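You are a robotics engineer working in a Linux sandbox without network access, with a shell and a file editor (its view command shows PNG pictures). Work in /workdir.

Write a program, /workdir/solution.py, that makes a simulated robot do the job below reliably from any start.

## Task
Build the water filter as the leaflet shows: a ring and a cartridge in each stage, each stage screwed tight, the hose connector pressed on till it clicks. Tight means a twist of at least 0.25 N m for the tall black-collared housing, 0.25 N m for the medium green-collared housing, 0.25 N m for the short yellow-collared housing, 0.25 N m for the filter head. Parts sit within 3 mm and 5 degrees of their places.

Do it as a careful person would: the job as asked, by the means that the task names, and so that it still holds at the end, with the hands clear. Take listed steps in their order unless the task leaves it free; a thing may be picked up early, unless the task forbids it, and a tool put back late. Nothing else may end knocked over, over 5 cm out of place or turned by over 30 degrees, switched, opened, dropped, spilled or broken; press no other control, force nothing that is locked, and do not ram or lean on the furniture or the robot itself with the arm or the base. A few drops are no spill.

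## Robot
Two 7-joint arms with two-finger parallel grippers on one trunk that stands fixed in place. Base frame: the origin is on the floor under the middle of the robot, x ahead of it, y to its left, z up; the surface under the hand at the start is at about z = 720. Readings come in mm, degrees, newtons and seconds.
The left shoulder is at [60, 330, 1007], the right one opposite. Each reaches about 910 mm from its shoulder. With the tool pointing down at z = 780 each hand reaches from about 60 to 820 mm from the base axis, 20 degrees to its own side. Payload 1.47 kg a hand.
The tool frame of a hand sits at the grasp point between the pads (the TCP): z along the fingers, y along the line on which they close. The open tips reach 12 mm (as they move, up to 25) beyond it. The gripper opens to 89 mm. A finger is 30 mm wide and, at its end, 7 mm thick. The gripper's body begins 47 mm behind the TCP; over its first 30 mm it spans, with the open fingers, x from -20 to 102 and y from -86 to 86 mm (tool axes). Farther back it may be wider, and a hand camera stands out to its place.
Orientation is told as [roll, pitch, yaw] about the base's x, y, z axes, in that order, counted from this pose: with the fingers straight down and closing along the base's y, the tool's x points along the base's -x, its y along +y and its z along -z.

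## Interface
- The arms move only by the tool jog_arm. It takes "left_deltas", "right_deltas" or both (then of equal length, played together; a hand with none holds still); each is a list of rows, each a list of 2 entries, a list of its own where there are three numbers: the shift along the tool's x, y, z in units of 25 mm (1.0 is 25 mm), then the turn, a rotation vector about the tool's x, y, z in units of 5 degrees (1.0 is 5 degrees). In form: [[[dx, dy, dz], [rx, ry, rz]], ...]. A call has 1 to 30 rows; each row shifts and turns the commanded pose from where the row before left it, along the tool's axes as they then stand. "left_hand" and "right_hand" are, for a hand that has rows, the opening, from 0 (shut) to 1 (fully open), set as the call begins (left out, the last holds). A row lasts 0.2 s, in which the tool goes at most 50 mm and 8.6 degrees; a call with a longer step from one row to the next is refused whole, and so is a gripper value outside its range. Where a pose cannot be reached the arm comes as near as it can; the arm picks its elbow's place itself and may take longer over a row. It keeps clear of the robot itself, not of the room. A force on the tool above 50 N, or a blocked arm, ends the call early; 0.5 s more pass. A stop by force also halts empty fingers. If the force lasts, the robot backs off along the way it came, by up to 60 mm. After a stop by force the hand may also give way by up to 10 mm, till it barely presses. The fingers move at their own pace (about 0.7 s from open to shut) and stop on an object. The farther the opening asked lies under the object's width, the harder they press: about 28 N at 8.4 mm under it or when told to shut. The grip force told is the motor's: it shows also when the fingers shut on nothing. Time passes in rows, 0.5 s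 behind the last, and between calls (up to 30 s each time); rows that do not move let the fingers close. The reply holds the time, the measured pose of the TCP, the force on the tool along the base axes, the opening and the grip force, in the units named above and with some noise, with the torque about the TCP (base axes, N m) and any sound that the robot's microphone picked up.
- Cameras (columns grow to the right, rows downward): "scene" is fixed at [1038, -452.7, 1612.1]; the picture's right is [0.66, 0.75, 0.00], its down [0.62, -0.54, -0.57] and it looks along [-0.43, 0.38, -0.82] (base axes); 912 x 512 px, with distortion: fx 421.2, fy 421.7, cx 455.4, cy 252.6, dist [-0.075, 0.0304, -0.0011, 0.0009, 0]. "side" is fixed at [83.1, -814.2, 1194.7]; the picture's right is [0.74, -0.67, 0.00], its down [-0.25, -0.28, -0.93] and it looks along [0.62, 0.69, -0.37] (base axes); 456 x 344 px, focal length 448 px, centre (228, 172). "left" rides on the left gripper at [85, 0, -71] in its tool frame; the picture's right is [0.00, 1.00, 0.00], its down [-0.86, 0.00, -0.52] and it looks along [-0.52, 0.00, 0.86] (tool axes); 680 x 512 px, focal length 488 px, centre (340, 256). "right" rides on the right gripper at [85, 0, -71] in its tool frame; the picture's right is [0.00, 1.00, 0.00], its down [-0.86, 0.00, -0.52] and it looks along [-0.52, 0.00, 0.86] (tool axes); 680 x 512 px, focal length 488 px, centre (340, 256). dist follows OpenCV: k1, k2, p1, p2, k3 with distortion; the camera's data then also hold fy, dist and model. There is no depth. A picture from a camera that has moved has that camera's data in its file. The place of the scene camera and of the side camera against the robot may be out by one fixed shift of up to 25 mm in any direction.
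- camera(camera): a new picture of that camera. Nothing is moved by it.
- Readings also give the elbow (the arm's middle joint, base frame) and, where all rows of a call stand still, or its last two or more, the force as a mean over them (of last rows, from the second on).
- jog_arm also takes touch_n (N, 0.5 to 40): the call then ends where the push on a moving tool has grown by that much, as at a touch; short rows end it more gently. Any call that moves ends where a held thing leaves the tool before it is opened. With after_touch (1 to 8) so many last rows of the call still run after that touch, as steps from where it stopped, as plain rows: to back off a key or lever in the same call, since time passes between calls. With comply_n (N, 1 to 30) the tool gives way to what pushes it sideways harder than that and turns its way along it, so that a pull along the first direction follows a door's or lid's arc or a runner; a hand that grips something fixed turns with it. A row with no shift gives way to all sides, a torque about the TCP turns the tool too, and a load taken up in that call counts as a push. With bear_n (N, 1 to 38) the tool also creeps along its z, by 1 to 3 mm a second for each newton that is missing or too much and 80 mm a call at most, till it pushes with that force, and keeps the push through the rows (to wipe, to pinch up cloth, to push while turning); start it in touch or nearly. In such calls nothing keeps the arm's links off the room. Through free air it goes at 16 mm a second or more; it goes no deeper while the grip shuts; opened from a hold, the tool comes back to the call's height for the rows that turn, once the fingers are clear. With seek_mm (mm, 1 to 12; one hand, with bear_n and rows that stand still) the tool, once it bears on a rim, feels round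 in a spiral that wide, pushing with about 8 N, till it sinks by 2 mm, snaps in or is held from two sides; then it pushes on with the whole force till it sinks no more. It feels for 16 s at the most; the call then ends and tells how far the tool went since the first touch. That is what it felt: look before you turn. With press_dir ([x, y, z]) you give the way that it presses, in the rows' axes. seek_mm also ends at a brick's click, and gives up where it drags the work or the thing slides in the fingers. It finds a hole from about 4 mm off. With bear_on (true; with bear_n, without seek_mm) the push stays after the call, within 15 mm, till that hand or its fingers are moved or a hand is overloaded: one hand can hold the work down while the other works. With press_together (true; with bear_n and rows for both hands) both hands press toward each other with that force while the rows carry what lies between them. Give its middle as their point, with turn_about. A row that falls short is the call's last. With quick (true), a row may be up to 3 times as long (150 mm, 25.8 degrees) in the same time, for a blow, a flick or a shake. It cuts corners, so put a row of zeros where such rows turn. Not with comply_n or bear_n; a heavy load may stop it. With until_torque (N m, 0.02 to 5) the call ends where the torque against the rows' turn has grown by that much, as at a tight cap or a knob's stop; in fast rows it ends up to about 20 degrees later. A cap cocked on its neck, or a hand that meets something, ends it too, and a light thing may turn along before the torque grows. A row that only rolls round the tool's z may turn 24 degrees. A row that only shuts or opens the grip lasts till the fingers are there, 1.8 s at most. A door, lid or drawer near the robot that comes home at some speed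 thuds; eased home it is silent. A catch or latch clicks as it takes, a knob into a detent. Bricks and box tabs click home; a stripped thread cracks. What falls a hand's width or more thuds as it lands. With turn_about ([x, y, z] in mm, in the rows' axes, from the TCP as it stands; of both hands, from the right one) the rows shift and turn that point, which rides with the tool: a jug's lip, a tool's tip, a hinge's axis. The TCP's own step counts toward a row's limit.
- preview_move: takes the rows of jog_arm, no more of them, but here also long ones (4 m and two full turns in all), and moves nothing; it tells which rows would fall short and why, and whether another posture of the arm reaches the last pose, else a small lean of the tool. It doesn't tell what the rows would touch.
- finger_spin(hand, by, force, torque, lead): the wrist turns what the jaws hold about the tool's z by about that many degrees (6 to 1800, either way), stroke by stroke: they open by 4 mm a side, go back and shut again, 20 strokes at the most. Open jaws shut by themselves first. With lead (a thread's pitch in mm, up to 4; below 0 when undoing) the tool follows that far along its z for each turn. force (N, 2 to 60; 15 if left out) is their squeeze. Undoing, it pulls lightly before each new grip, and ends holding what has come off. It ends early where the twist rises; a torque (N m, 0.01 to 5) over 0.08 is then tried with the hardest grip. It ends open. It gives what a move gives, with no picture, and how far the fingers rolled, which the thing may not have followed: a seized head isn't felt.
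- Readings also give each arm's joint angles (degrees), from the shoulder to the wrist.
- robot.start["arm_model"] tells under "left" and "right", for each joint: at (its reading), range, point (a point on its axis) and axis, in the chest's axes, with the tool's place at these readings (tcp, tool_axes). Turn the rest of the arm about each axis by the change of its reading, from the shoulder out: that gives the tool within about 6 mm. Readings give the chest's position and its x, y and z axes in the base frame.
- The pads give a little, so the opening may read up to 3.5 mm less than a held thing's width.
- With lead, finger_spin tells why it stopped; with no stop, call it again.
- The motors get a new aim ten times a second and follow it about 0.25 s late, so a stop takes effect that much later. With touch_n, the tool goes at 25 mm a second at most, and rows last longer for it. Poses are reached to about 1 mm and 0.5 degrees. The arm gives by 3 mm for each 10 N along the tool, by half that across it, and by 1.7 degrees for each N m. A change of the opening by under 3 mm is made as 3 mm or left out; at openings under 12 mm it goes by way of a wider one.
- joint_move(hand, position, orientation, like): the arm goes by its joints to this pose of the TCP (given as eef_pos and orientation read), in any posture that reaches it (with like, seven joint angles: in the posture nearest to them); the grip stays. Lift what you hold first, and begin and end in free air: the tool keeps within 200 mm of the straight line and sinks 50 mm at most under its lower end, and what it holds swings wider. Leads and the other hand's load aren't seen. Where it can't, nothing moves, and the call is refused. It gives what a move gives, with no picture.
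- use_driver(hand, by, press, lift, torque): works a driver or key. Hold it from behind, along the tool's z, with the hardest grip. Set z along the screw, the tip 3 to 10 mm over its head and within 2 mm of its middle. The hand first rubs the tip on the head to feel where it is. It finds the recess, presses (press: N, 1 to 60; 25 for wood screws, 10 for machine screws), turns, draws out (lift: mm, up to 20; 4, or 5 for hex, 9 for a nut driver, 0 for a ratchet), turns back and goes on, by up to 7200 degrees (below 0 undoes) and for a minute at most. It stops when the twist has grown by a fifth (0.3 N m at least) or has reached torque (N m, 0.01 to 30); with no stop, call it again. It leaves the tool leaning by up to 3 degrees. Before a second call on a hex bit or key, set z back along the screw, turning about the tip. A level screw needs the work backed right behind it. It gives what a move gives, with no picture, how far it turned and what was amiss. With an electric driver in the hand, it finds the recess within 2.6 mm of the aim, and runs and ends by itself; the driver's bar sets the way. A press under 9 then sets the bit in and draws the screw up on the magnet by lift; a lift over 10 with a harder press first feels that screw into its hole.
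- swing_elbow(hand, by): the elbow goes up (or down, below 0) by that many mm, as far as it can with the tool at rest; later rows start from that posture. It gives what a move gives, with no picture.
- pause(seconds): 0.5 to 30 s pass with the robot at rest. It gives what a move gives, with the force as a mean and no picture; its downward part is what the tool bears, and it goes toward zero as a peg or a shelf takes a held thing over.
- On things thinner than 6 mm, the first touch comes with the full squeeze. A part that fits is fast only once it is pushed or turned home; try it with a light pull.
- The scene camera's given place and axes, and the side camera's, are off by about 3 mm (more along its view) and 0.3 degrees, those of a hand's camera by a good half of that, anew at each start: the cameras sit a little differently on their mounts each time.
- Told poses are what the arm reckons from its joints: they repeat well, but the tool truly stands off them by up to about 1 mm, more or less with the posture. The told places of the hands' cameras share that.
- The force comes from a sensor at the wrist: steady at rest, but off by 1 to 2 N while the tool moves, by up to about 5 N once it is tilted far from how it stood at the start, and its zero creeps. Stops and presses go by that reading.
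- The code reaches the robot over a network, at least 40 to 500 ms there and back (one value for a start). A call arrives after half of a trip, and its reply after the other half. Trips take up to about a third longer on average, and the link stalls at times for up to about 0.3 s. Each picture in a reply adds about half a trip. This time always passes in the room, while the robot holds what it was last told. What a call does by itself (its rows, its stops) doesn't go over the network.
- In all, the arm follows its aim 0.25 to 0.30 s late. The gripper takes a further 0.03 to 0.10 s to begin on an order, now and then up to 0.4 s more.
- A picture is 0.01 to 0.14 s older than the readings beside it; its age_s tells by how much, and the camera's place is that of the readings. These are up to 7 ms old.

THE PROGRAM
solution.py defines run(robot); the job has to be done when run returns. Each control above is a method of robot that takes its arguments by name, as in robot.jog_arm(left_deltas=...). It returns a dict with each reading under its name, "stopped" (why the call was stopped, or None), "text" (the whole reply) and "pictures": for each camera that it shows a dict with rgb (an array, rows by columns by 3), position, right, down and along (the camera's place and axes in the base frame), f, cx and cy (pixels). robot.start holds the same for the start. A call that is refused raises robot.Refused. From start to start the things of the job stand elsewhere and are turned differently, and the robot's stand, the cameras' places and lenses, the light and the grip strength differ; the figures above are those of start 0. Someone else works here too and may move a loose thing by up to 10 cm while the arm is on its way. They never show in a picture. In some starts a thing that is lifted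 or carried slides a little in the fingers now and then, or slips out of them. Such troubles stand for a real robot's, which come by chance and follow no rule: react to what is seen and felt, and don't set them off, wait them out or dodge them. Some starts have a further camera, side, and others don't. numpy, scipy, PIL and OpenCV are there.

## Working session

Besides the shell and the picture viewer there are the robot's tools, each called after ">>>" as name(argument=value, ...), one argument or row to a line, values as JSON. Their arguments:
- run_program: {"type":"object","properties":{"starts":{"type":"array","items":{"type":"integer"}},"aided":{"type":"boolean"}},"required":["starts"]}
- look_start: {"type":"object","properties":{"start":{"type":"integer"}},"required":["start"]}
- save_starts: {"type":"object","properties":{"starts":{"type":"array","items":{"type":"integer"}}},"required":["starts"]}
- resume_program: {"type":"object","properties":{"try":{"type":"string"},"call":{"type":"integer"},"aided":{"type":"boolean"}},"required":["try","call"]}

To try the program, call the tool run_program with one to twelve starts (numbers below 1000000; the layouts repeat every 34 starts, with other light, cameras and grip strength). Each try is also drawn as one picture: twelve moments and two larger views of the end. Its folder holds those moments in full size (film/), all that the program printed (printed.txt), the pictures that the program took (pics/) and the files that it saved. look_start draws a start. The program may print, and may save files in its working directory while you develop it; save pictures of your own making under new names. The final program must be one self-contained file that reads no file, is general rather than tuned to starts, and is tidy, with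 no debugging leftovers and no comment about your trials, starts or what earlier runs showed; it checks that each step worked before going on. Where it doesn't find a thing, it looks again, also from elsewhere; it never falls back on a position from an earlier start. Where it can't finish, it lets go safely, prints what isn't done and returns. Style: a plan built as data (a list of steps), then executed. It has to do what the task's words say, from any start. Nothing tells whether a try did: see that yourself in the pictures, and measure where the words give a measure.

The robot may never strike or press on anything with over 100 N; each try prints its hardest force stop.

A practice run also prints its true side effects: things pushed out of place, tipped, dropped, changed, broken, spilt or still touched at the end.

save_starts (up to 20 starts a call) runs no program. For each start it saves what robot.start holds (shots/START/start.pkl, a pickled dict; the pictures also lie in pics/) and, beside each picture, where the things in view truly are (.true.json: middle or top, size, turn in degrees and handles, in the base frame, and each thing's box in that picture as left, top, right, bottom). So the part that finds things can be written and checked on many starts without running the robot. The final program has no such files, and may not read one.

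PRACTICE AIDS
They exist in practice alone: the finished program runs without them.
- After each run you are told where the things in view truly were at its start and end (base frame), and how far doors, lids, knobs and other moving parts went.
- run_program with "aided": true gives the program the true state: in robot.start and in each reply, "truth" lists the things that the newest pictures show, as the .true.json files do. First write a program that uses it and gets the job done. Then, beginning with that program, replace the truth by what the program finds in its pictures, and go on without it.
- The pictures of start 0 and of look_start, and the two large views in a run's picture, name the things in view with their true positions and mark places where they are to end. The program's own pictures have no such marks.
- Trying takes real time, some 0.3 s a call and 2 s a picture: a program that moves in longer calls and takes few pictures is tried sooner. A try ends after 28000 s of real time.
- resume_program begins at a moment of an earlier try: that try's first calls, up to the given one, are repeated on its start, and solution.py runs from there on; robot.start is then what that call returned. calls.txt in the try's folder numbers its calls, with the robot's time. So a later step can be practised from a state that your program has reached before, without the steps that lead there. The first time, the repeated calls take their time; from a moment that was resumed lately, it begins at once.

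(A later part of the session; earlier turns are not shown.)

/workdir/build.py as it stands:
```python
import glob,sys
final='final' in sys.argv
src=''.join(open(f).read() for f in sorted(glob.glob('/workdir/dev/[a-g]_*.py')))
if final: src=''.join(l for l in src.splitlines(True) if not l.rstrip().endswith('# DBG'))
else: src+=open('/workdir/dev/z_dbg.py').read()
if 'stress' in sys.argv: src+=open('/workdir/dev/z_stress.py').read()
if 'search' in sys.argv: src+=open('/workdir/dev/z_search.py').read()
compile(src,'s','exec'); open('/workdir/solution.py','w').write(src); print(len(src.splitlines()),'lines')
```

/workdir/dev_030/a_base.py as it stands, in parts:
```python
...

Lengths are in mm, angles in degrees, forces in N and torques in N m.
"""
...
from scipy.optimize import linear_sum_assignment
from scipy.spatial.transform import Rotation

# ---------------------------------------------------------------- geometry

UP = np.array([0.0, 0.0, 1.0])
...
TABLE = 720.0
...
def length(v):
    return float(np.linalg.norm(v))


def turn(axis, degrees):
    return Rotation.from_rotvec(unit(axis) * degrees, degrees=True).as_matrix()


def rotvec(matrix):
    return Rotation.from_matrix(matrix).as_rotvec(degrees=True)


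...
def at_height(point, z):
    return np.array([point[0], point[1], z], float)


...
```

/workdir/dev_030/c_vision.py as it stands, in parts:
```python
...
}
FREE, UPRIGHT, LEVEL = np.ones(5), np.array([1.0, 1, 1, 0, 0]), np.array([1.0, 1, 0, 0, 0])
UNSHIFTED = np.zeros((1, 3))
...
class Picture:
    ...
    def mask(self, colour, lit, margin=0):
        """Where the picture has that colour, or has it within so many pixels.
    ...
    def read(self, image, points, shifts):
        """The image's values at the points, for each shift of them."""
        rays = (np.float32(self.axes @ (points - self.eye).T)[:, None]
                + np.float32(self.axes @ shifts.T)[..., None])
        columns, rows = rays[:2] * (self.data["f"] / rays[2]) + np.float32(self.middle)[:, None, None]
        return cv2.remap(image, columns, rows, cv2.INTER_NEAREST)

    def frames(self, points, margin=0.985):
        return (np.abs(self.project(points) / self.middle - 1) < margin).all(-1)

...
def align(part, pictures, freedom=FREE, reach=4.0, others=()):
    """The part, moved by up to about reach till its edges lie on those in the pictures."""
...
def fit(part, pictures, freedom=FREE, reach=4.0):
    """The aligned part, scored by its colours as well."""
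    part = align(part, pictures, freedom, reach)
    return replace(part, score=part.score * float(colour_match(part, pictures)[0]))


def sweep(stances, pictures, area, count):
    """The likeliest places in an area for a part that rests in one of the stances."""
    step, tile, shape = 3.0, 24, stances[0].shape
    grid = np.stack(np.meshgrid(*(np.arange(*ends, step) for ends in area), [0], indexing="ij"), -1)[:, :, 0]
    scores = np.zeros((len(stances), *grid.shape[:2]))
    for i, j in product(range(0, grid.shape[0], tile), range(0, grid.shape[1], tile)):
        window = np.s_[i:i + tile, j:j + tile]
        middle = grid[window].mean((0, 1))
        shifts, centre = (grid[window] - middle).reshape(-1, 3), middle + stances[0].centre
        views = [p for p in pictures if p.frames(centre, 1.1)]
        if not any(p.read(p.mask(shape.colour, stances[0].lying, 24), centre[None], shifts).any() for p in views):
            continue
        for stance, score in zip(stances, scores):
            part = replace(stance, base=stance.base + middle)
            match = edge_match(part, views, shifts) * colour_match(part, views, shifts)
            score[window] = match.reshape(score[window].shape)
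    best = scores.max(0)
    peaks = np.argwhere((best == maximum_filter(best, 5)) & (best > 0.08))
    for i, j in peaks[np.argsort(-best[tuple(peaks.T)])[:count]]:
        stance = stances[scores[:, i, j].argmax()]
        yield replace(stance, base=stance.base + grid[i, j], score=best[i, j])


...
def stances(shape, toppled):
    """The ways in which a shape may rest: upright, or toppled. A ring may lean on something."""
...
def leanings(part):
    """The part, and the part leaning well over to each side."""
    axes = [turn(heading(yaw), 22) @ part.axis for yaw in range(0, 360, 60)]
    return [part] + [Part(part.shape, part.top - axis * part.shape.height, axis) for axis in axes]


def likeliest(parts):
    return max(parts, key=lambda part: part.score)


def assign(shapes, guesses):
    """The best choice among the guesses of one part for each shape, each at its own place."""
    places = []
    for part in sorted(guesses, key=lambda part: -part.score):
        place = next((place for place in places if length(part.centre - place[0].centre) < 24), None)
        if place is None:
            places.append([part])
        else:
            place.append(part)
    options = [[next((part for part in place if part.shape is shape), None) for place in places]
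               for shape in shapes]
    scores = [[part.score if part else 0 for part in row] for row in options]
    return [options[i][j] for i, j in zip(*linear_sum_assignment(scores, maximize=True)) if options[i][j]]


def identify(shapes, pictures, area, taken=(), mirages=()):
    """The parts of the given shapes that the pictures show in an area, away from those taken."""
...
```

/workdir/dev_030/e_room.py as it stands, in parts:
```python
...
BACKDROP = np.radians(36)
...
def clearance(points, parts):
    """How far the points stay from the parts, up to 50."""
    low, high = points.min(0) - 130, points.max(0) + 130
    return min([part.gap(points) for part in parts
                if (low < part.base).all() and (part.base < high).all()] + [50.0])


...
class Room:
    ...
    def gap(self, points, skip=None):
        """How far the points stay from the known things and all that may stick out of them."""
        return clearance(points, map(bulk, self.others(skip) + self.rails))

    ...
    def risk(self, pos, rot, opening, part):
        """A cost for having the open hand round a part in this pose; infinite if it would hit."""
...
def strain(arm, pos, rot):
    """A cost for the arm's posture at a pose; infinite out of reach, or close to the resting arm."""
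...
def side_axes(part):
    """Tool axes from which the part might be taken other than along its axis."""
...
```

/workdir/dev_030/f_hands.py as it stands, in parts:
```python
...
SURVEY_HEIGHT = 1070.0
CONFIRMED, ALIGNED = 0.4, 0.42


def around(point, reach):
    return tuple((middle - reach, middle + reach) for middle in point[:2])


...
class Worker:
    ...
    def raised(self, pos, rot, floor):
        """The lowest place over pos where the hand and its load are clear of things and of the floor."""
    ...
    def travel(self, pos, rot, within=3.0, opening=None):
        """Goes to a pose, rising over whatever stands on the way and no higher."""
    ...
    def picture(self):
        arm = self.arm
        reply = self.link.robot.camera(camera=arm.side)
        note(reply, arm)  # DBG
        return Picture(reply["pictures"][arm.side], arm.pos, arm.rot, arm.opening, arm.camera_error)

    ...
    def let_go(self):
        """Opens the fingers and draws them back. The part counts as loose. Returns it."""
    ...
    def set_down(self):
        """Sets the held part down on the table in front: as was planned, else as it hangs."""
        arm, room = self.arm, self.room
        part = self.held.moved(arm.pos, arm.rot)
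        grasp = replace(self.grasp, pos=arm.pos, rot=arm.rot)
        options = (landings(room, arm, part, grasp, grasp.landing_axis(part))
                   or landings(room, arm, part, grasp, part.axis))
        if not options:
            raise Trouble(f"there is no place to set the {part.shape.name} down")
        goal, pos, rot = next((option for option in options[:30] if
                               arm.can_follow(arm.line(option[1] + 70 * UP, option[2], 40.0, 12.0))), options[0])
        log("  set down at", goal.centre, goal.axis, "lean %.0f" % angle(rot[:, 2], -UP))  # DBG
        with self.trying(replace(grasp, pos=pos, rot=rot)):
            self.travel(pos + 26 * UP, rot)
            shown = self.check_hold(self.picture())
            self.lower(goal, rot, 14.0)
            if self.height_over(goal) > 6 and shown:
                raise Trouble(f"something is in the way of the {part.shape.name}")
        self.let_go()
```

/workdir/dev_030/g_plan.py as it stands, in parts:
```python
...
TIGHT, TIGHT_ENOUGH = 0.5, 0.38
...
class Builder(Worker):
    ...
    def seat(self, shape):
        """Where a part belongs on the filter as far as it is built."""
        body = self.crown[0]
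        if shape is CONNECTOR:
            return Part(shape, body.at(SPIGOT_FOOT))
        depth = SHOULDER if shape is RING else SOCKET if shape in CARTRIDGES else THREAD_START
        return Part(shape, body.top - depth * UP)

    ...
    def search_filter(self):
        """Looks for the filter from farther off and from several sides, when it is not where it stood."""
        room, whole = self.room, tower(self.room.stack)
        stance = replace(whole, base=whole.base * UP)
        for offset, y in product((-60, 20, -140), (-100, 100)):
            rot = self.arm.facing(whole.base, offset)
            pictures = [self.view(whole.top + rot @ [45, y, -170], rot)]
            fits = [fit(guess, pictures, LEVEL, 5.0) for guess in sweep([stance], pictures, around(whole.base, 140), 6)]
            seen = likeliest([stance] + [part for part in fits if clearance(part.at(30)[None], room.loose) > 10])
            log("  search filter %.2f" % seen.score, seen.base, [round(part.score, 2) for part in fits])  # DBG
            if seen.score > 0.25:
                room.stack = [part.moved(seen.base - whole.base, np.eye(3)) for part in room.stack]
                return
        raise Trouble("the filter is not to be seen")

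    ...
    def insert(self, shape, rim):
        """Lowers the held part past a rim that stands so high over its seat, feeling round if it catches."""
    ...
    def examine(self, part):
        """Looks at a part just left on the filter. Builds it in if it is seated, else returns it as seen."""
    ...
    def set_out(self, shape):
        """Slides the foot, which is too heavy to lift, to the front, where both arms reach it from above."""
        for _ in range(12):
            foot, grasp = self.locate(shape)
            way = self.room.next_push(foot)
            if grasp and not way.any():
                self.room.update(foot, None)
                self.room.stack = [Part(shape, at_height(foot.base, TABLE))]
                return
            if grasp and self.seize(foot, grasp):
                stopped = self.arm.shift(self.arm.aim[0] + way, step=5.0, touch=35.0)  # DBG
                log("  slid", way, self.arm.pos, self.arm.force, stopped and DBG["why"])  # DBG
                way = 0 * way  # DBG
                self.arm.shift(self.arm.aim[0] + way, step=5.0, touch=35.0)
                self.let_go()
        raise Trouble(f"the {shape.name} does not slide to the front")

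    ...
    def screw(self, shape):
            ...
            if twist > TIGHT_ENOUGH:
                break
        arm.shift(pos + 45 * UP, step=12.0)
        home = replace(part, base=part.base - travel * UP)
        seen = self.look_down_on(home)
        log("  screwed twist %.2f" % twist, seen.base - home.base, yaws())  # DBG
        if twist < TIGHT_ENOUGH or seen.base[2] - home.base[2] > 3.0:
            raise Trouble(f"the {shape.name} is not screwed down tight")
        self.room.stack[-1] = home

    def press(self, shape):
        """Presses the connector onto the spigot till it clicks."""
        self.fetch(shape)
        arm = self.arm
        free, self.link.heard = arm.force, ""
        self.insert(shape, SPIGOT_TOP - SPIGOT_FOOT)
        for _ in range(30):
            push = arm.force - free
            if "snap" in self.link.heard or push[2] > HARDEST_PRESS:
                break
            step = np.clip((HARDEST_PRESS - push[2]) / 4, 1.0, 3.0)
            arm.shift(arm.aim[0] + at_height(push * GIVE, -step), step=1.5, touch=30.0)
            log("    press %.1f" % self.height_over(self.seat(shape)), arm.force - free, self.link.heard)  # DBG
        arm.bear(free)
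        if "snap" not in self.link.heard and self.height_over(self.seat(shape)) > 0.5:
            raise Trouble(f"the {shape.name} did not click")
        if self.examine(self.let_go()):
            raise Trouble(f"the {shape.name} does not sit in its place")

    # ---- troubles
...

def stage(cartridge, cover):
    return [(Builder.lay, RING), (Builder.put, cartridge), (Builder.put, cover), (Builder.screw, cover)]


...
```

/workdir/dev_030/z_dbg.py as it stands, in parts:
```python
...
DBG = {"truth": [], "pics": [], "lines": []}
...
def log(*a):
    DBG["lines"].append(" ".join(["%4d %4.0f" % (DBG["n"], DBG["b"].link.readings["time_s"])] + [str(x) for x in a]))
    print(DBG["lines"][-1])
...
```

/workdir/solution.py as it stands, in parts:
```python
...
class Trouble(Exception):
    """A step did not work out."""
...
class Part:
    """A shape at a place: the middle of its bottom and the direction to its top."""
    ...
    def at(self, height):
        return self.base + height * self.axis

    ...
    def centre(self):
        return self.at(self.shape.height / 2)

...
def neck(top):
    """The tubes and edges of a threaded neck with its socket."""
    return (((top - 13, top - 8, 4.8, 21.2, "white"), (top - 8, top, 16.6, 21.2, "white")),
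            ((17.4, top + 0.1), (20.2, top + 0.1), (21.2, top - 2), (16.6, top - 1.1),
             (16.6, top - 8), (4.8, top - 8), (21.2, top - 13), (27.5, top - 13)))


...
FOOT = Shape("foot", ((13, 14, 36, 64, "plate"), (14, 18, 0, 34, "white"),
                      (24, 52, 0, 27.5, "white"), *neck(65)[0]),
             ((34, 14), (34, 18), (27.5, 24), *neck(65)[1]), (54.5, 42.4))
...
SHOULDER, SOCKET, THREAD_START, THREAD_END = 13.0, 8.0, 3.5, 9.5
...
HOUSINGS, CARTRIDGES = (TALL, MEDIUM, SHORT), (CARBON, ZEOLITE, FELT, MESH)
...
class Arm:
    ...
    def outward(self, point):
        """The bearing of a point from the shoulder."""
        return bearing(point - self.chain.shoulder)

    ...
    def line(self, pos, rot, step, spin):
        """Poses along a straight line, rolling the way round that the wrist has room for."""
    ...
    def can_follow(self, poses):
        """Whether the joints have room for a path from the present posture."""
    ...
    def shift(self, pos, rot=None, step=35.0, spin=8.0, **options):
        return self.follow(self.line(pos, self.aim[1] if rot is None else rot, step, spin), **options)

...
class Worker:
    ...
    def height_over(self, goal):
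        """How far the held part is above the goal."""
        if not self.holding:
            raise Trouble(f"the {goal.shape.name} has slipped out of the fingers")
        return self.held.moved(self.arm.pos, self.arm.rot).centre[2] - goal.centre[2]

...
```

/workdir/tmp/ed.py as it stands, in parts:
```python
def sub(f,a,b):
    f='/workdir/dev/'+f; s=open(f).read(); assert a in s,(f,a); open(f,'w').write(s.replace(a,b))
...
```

```bash
cd /workdir && awk 'length>106 {print FILENAME":"FNR": "$0}' dev/[a-g]_*.py | grep -v "# DBG"; tail -c 200 dev/f_hands.py | cat -A | tail -3; grep -n "Y" /dev/null
```

```text
dev/c_vision.py:234:     grid = np.stack(np.meshgrid(*(np.arange(*ends, step) for ends in area), [0], indexing="ij"), -1)[:, :, 0]
dev/c_vision.py:241:         if not any(p.read(p.mask(shape.colour, stances[0].lying, 24), centre[None], shifts).any() for p in views):
dev/c_vision.py:277:     misses = sum(other.shape is part.shape and length(other.centre - part.centre) < 25 for other in mirages)
dev/c_vision.py:317:                 fits = [part for part in fits if all(other.gap(part.centre[None]) > 6 * (other.shape is not FOOT)
dev/c_vision.py:323:         found = assign(shapes, [part for part in guesses if part.score > 0.22 and -14 < part.lowest - TABLE < 28])
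dev/e_room.py:119:         return np.maximum((z - TABLE) * np.sin(BACKDROP) - beyond * np.cos(BACKDROP), z - TABLE - 220).min()
dev/e_room.py:210:     radii = np.array([max((r for low, high, _, r in shape.sizes if low < z < high), default=0) for z in heights])
dev/e_room.py:232:         approaches += [turn(np.cross(UP, part.axis), -lean) @ -part.axis for lean in (30, 35, 40, 50, 55, 60, 90)]
dev/e_room.py:259:     return max(18 - rest, 0) / 8 + max(5 - fingers, 0) / 3 + (part.shape in CARTRIDGES and fingers < SOCKET + 2)
dev/e_room.py:276:     """The best grasp of the foot's neck with one finger behind it; else it would roll out as it is pushed."""
dev/e_room.py:281:         cost = (abs(lean) / 8 + room.risk(pos, rot, width + 16, foot) + length(rotvec(arm.rot.T @ rot)) / 200
dev/e_room.py:291:     options = [(angle(rot[:, 2], -UP) / 25 + length(rotvec(arm.rot.T @ rot)) / 300, rot) for rot in side_axes(part)]
dev/f_hands.py:141:             seen = likeliest([seen] + [align(guess, pictures, FREE, 10.0, others) for guess in leanings(part)])
dev/f_hands.py:152:             pos = at_height(part.centre, TABLE + 240) + turn(UP, self.arm.outward(part.centre)) @ [-65, y, 0]
dev/f_hands.py:190:         """Finds a part and looks at it from near by. Returns it and the way to take it, or None for that."""
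dev/f_hands.py:207:         self.travel(self.raised(grasp.pos - 60 * along, grasp.rot, TABLE), grasp.rot, opening=grasp.opening)
dev/f_hands.py:347:                                arm.can_follow(arm.line(option[1] + 70 * UP, option[2], 40.0, 12.0))), options[0])
dev/g_plan.py:50:             fits = [fit(guess, pictures, LEVEL, 5.0) for guess in sweep([stance], pictures, around(whole.base, 140), 6)]
dev/g_plan.py:51:             seen = likeliest([stance] + [part for part in fits if clearance(part.at(30)[None], room.loose) > 10])
dev/g_plan.py:76:         """Lowers the held part past a rim that stands so high over its seat, feeling round if it catches."""
dev/g_plan.py:91:         """Looks at a part just left on the filter. Builds it in if it is seated, else returns it as seen."""
dev/g_plan.py:116:         """Slides the foot, which is too heavy to lift, to the front, where both arms reach it from above."""
dev/g_plan.py:150:         """Pushes a ring down that hangs on the uppermost neck. Returns whether one lies on its shoulder."""
dev/g_plan.py:186:         """Turns the gripped part slowly while pressing the filter down. Returns the twist that it takes."""
dev/g_plan.py:198:                 if min(twists[-2:]) > TIGHT - 0.08 or twists[-1] > TIGHT + 0.1 or count > 2 and twists[-1] < 0.12:
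                raise Trouble(f"something is in the way of the {part.shape.name}")$
        self.let_go()$
$
```

```bash
cd /workdir && cat > tmp/e.py <<'EOF'
exec(open('/workdir/tmp/ed.py').read())
sub('a_base.py','import Rotation\n\n# ---','import Rotation\n\n\n# ---')
sub('f_hands.py','        self.let_go()\n\n','        self.let_go()\n\n') if False else None
f='/workdir/dev/f_hands.py'; s=open(f).read().rstrip('\n')+'\n\n\n'; open(f,'w').write(s)
# vision
sub('c_vision.py','''    grid = np.stack(np.meshgrid(*(np.arange(*ends, step) for ends in area), [0], indexing="ij"), -1)[:, :, 0]
''','''    xs, ys = (np.arange(*ends, step) for ends in area)
    grid = np.stack(np.meshgrid(xs, ys, [0], indexing="ij"), -1)[:, :, 0]
''')
sub('c_vision.py','''        if not any(p.read(p.mask(shape.colour, stances[0].lying, 24), centre[None], shifts).any() for p in views):
''','''        if not any(view.read(view.mask(shape.colour, stances[0].lying, 24), centre[None], shifts).any()
                   for view in views):
''')
sub('c_vision.py','views = [p for p in pictures if p.frames(centre, 1.1)]','views = [picture for picture in pictures if picture.frames(centre, 1.1)]')
sub('c_vision.py','''    misses = sum(other.shape is part.shape and length(other.centre - part.centre) < 25 for other in mirages)
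''','''    misses = sum(length(other.centre - part.centre) < 25 for other in mirages if other.shape is part.shape)
''')
sub('c_vision.py','''                fits = [part for part in fits if all(other.gap(part.centre[None]) > 6 * (other.shape is not FOOT)
                                                     for other in taken)]
''','''                fits = [part for part in fits if all(
                    other.gap(part.centre[None]) > 6 * (other.shape is not FOOT) for other in taken)]
''')
sub('c_vision.py','''        found = assign(shapes, [part for part in guesses if part.score > 0.22 and -14 < part.lowest - TABLE < 28])
''','''        found = assign(shapes, [part for part in guesses
                                if part.score > GLIMPSED and -14 < part.lowest - TABLE < 28])
''')
sub('c_vision.py','''    scores = [[part.score if part else 0 for part in row] for row in options]
    return [options[i][j] for i, j in zip(*linear_sum_assignment(scores, maximize=True)) if options[i][j]]
''','''    scores = [part.score if part else 0 for row in options for part in row]
    choice = linear_sum_assignment(np.reshape(scores, (len(shapes), len(places))), maximize=True)
    return [options[i][j] for i, j in zip(*choice) if options[i][j]]
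''')
sub('c_vision.py','''FREE, UPRIGHT, LEVEL = ''','''# Least scores of a fit: by edges and colours, to be followed up and to be believed; by edges alone.
GLIMPSED, CONFIRMED, ALIGNED = 0.22, 0.4, 0.42
# The ways in which a fit may move a part: along x, y and z, and leaning.
FREE, UPRIGHT, LEVEL = ''')
sub('f_hands.py','CONFIRMED, ALIGNED = 0.4, 0.42\n','')
sub('g_plan.py','if seen.score > 0.25:','if seen.score > GLIMPSED + 0.03:')
# room
sub('e_room.py','''        return np.maximum((z - TABLE) * np.sin(BACKDROP) - beyond * np.cos(BACKDROP), z - TABLE - 220).min()
''','''        clear = (z - TABLE) * np.sin(BACKDROP) - beyond * np.cos(BACKDROP)
        return np.maximum(clear, z - TABLE - 220).min()
''')
sub('e_room.py','''    radii = np.array([max((r for low, high, _, r in shape.sizes if low < z < high), default=0) for z in heights])
''','''    radii = np.array([max((r for low, high, _, r in shape.sizes if low < z < high), default=0)
                      for z in heights])
''')
sub('e_room.py','''@ -part.axis for lean in (30, 35, 40, 50, 55, 60, 90)]
''','''@ -part.axis
                       for lean in (30, 35, 40, 50, 55, 60, 90)]
''')
sub('e_room.py','''    return max(18 - rest, 0) / 8 + max(5 - fingers, 0) / 3 + (part.shape in CARTRIDGES and fingers < SOCKET + 2)
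''','''    return (max(18 - rest, 0) / 8 + max(5 - fingers, 0) / 3
            + (part.shape in CARTRIDGES and fingers < SOCKET + 2))
''')
sub('e_room.py','"""The best grasp of the foot\'s neck with one finger behind it; else it would roll out as it is pushed."""','"""The best grasp of the foot\'s neck with one finger behind it, so that it can\'t roll out."""')
sub('e_room.py','''        cost = (abs(lean) / 8 + room.risk(pos, rot, width + 16, foot) + length(rotvec(arm.rot.T @ rot)) / 200
                + strain(arm, pos - 40 * rot[:, 2], rot) + strain(arm, pos + way, rot))
''','''        cost = (abs(lean) / 8 + length(rotvec(arm.rot.T @ rot)) / 200
                + room.risk(pos, rot, width + 16, foot)
                + strain(arm, pos - 40 * rot[:, 2], rot) + strain(arm, pos + way, rot))
''')
sub('e_room.py','''/ 300, rot) for rot in side_axes(part)]
''','''/ 300, rot)
               for rot in side_axes(part)]
''')
# hands
sub('f_hands.py','''            seen = likeliest([seen] + [align(guess, pictures, FREE, 10.0, others) for guess in leanings(part)])
''','''            fits = [align(guess, pictures, FREE, 10.0, others) for guess in leanings(part)]
            seen = likeliest([seen] + fits)
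''')
sub('f_hands.py','''            pos = at_height(part.centre, TABLE + 240) + turn(UP, self.arm.outward(part.centre)) @ [-65, y, 0]
''','''            pos = at_height(part.centre + turn(UP, self.arm.outward(part.centre)) @ [-65, y, 0], TABLE + 240)
''') if False else None
sub('f_hands.py','''            pos = at_height(part.centre, TABLE + 240) + turn(UP, self.arm.outward(part.centre)) @ [-65, y, 0]
''','''            aside = turn(UP, self.arm.outward(part.centre)) @ [-65, y, 0]
            pos = at_height(part.centre + aside, TABLE + 240)
''')
sub('f_hands.py','"""Finds a part and looks at it from near by. Returns it and the way to take it, or None for that."""','"""Finds a part and looks at it from near by. Returns it, and a grasp of it or None."""')
sub('f_hands.py','''        self.travel(self.raised(grasp.pos - 60 * along, grasp.rot, TABLE), grasp.rot, opening=grasp.opening)
''','''        over = self.raised(grasp.pos - 60 * along, grasp.rot, TABLE)
        self.travel(over, grasp.rot, opening=grasp.opening)
''')
sub('f_hands.py','''        goal, pos, rot = next((option for option in options[:30] if
                               arm.can_follow(arm.line(option[1] + 70 * UP, option[2], 40.0, 12.0))), options[0])
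''','''        easy = ((goal, pos, rot) for goal, pos, rot in options[:30]
                if arm.can_follow(arm.line(pos + 70 * UP, rot, 40.0, 12.0)))
        goal, pos, rot = next(easy, options[0])
''')
# plan
sub('g_plan.py','''            fits = [fit(guess, pictures, LEVEL, 5.0) for guess in sweep([stance], pictures, around(whole.base, 140), 6)]
            seen = likeliest([stance] + [part for part in fits if clearance(part.at(30)[None], room.loose) > 10])
''','''            guesses = sweep([stance], pictures, around(whole.base, 140), 6)
            fits = [fit(guess, pictures, LEVEL, 5.0) for guess in guesses]
            fits = [part for part in fits if clearance(part.at(30)[None], room.loose) > 10]
            seen = likeliest([stance] + fits)
''')
sub('g_plan.py','"""Lowers the held part past a rim that stands so high over its seat, feeling round if it catches."""','"""Lowers the held part past a rim so high over its seat, feeling round if it catches."""')
sub('g_plan.py','"""Looks at a part just left on the filter. Builds it in if it is seated, else returns it as seen."""','"""Looks at a part just left on the filter. Builds it in if it is seated, else returns it."""')
sub('g_plan.py','"""Slides the foot, which is too heavy to lift, to the front, where both arms reach it from above."""','"""Slides the foot, which is too heavy to lift, to where both arms reach it from above."""')
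sub('g_plan.py','"""Pushes a ring down that hangs on the uppermost neck. Returns whether one lies on its shoulder."""','"""Pushes down a ring that hangs on the uppermost neck. Returns whether one is seated."""')
sub('g_plan.py','"""Turns the gripped part slowly while pressing the filter down. Returns the twist that it takes."""','"""Turns the gripped part slowly while pressing the filter down. Returns the twist reached."""')
sub('g_plan.py','''                if min(twists[-2:]) > TIGHT - 0.08 or twists[-1] > TIGHT + 0.1 or count > 2 and twists[-1] < 0.12:
                    break
''','''                tight = min(twists[-2:]) > TIGHT - 0.08 or twists[-1] > TIGHT + 0.1
                if tight or count > 2 and twists[-1] < 0.12:
                    break
''')
sub('g_plan.py','''                stopped = self.arm.shift(self.arm.aim[0] + way, step=5.0, touch=35.0)  # DBG
                log("  slid", way, self.arm.pos, self.arm.force, stopped and DBG["why"])  # DBG
                way = 0 * way  # DBG
                self.arm.shift(self.arm.aim[0] + way, step=5.0, touch=35.0)
''','''                self.arm.shift(self.arm.aim[0] + way, step=5.0, touch=35.0)
                log("  slid", way, self.arm.pos, self.arm.force)  # DBG
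''')
sub('g_plan.py','''def stage(cartridge, cover):
''','''# ---------------------------------------------------------------- the plan


def stage(cartridge, cover):
''')
sub('a_base.py','''Lengths are in mm''','''The heavy foot is slid to the front of the table. Each other part is found by fitting its
shape to pictures, taken from above, set in its place and looked at again before the next step.

Lengths are in mm''')
EOF
python3 tmp/e.py && python3 build.py final && python3 tmp/lint.py && export OMP_NUM_THREADS=1 OPENBLAS_NUM_THREADS=1 && python3 tmp/mock.py 2 10 22 2>&1 | tail -8; python3 - <<'EOF'
import sys; sys.path.insert(0,'/workdir')
sys.dont_write_bytecode=True
import solution as s, numpy as np
print(s.assign([],[]), s.assign([s.RING],[]), s.identify([],[],s.WHOLE_TABLE))
p=s.Part(s.RING,np.array([1.,2,3]),score=.5); q=s.Part(s.HEAD,np.array([100.,2,3]),score=.5)
print([x.shape.name for x in s.assign([s.HEAD,s.RING,s.RING],[p,q])])
EOF
sed -n '1,22p' solution.py; tail -75 solution.py
```

```text
1924 lines
unused def run
undefined set()
>110: []
>100: 49
3 blank [] trail []
[]
[]
2 t 1194 calls 452 cpu 14 side: 3 | The filter is built.
10 t 1224 calls 466 cpu 18 side: 4 | The filter is built.
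22 t 1168 calls 439 cpu 16 side: 2 | The filter is built.
[] [] []
['head', 'ring']
"""Builds the water filter of the leaflet with two arms and their hand cameras.

The heavy foot is slid to the front of the table. Each other part is found by fitting its
shape to pictures, taken from above, set in its place and looked at again before the next step.

Lengths are in mm, angles in degrees, forces in N and torques in N m.
"""
from contextlib import contextmanager
from dataclasses import dataclass, field, replace
from functools import cached_property, lru_cache
from itertools import product

import cv2
import numpy as np
from scipy.ndimage import maximum_filter
from scipy.optimize import linear_sum_assignment
from scipy.spatial.transform import Rotation


# ---------------------------------------------------------------- geometry

UP = np.array([0.0, 0.0, 1.0])
        arm.jog([STILL] * 3)
        if self.held and self.held.shape is FOOT:
            self.let_go()
        elif self.holding:
            arm.shift(arm.aim[0] + 25 * UP, step=8.0)
            if not (keep and self.grasp.from_above):
                self.set_down()
        elif self.held:
            lost, self.held = self.held.moved(arm.pos, arm.rot), None
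            arm.shift(arm.aim[0] + 30 * UP, step=12.0)
            self.room.update(None, lost)
            if self.room.stack and length((lost.base - self.crown[0].base)[:2]) < 20:
                self.examine(lost)
            else:
                self.search(lost)
        else:
            if arm.read("finger_force") > 5:
                arm.grip(arm.opening + 12)
            arm.shift(arm.aim[0] - 50 * arm.rot[:, 2], step=12.0)

    def withdraw(self):
        """Lowers what is still held till it rests, lets go of it and takes the arm aside."""
        try:
            if self.holding:
                self.arm.shift(at_height(self.arm.pos, TABLE + 15), step=4.0, touch=4.0)
                self.let_go()
            self.park()
        except Trouble as trouble:
            print(f"while withdrawing: {trouble}")


# ---------------------------------------------------------------- the plan


def stage(cartridge, cover):
    return [(Builder.lay, RING), (Builder.put, cartridge), (Builder.put, cover), (Builder.screw, cover)]


PLAN = [
    (Builder.look_for, FOOT),
    (Builder.set_out, FOOT),
    (Builder.calibrate, FOOT),
    *stage(CARBON, TALL),
    *stage(ZEOLITE, MEDIUM),
    *stage(FELT, SHORT),
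    *stage(MESH, HEAD),
    (Builder.press, CONNECTOR),
]


def attempt(builder, action, shape):
    """Tries a step a few times. Returns whether it worked."""
    for keep in (True, True, False, True, False):
        try:
            action(builder, shape)
            return True
        except Trouble as trouble:
            print(f"{action.__name__} {shape.name}: {trouble}")
        try:
            builder.recover(keep)
        except Trouble as trouble:
            print(f"while recovering: {trouble}")
    return False


def run(robot):
    builder = Builder(robot)
    left = list(PLAN)
    while left and attempt(builder, *left[0]):
        left.pop(0)
    builder.withdraw()
    if left:
        print("Not done:", ", ".join(f"{action.__name__} {shape.name}" for action, shape in left))
    else:
        print("The filter is built.")
```

```bash
cd /workdir && cat > tmp/e.py <<'EOF'
exec(open('/workdir/tmp/ed.py').read())
sub('g_plan.py','''        self.room.stack[-1] = home
''','''        self.room.stack[-1] = home
        print(f"The {shape.name} is tight at {twist:.2f} N m.")
''')
sub('g_plan.py','''        if "snap" not in self.link.heard and self.height_over(self.seat(shape)) > 0.5:
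            raise Trouble(f"the {shape.name} did not click")
        if self.examine(self.let_go()):
            raise Trouble(f"the {shape.name} does not sit in its place")
''','''        clicked = "snap" in self.link.heard
        if not clicked and self.height_over(self.seat(shape)) > 0.5:
            raise Trouble(f"the {shape.name} did not click")
        if self.examine(self.let_go()):
            raise Trouble(f"the {shape.name} does not sit in its place")
        print(f"The {shape.name} is home, {'with' if clicked else 'without'} a click.")
''')
EOF
python3 tmp/e.py && python3 build.py final && python3 tmp/lint.py && export OMP_NUM_THREADS=1 OPENBLAS_NUM_THREADS=1 && python3 tmp/mock.py 3 2>&1 | tail -3; rm -rf dev_031; cp -r dev dev_031; cp solution.py tmp/final_031.py; md5sum solution.py
```

```text
1927 lines
unused def run
undefined set()
>110: []
>100: 49
3 blank [] trail []
[]
[]
3 t 1178 calls 450 cpu 13 side: 2 | The tall housing is tight at 0.77 N m. The medium housing is tight at 0.77 N m. The short housing is tight at 0.77 N m. The head is tight at 0.77 N m. The connector is home, with a click. The filter is built.
288505513a63ffd5f36350e78e5d0c1c  solution.py
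```

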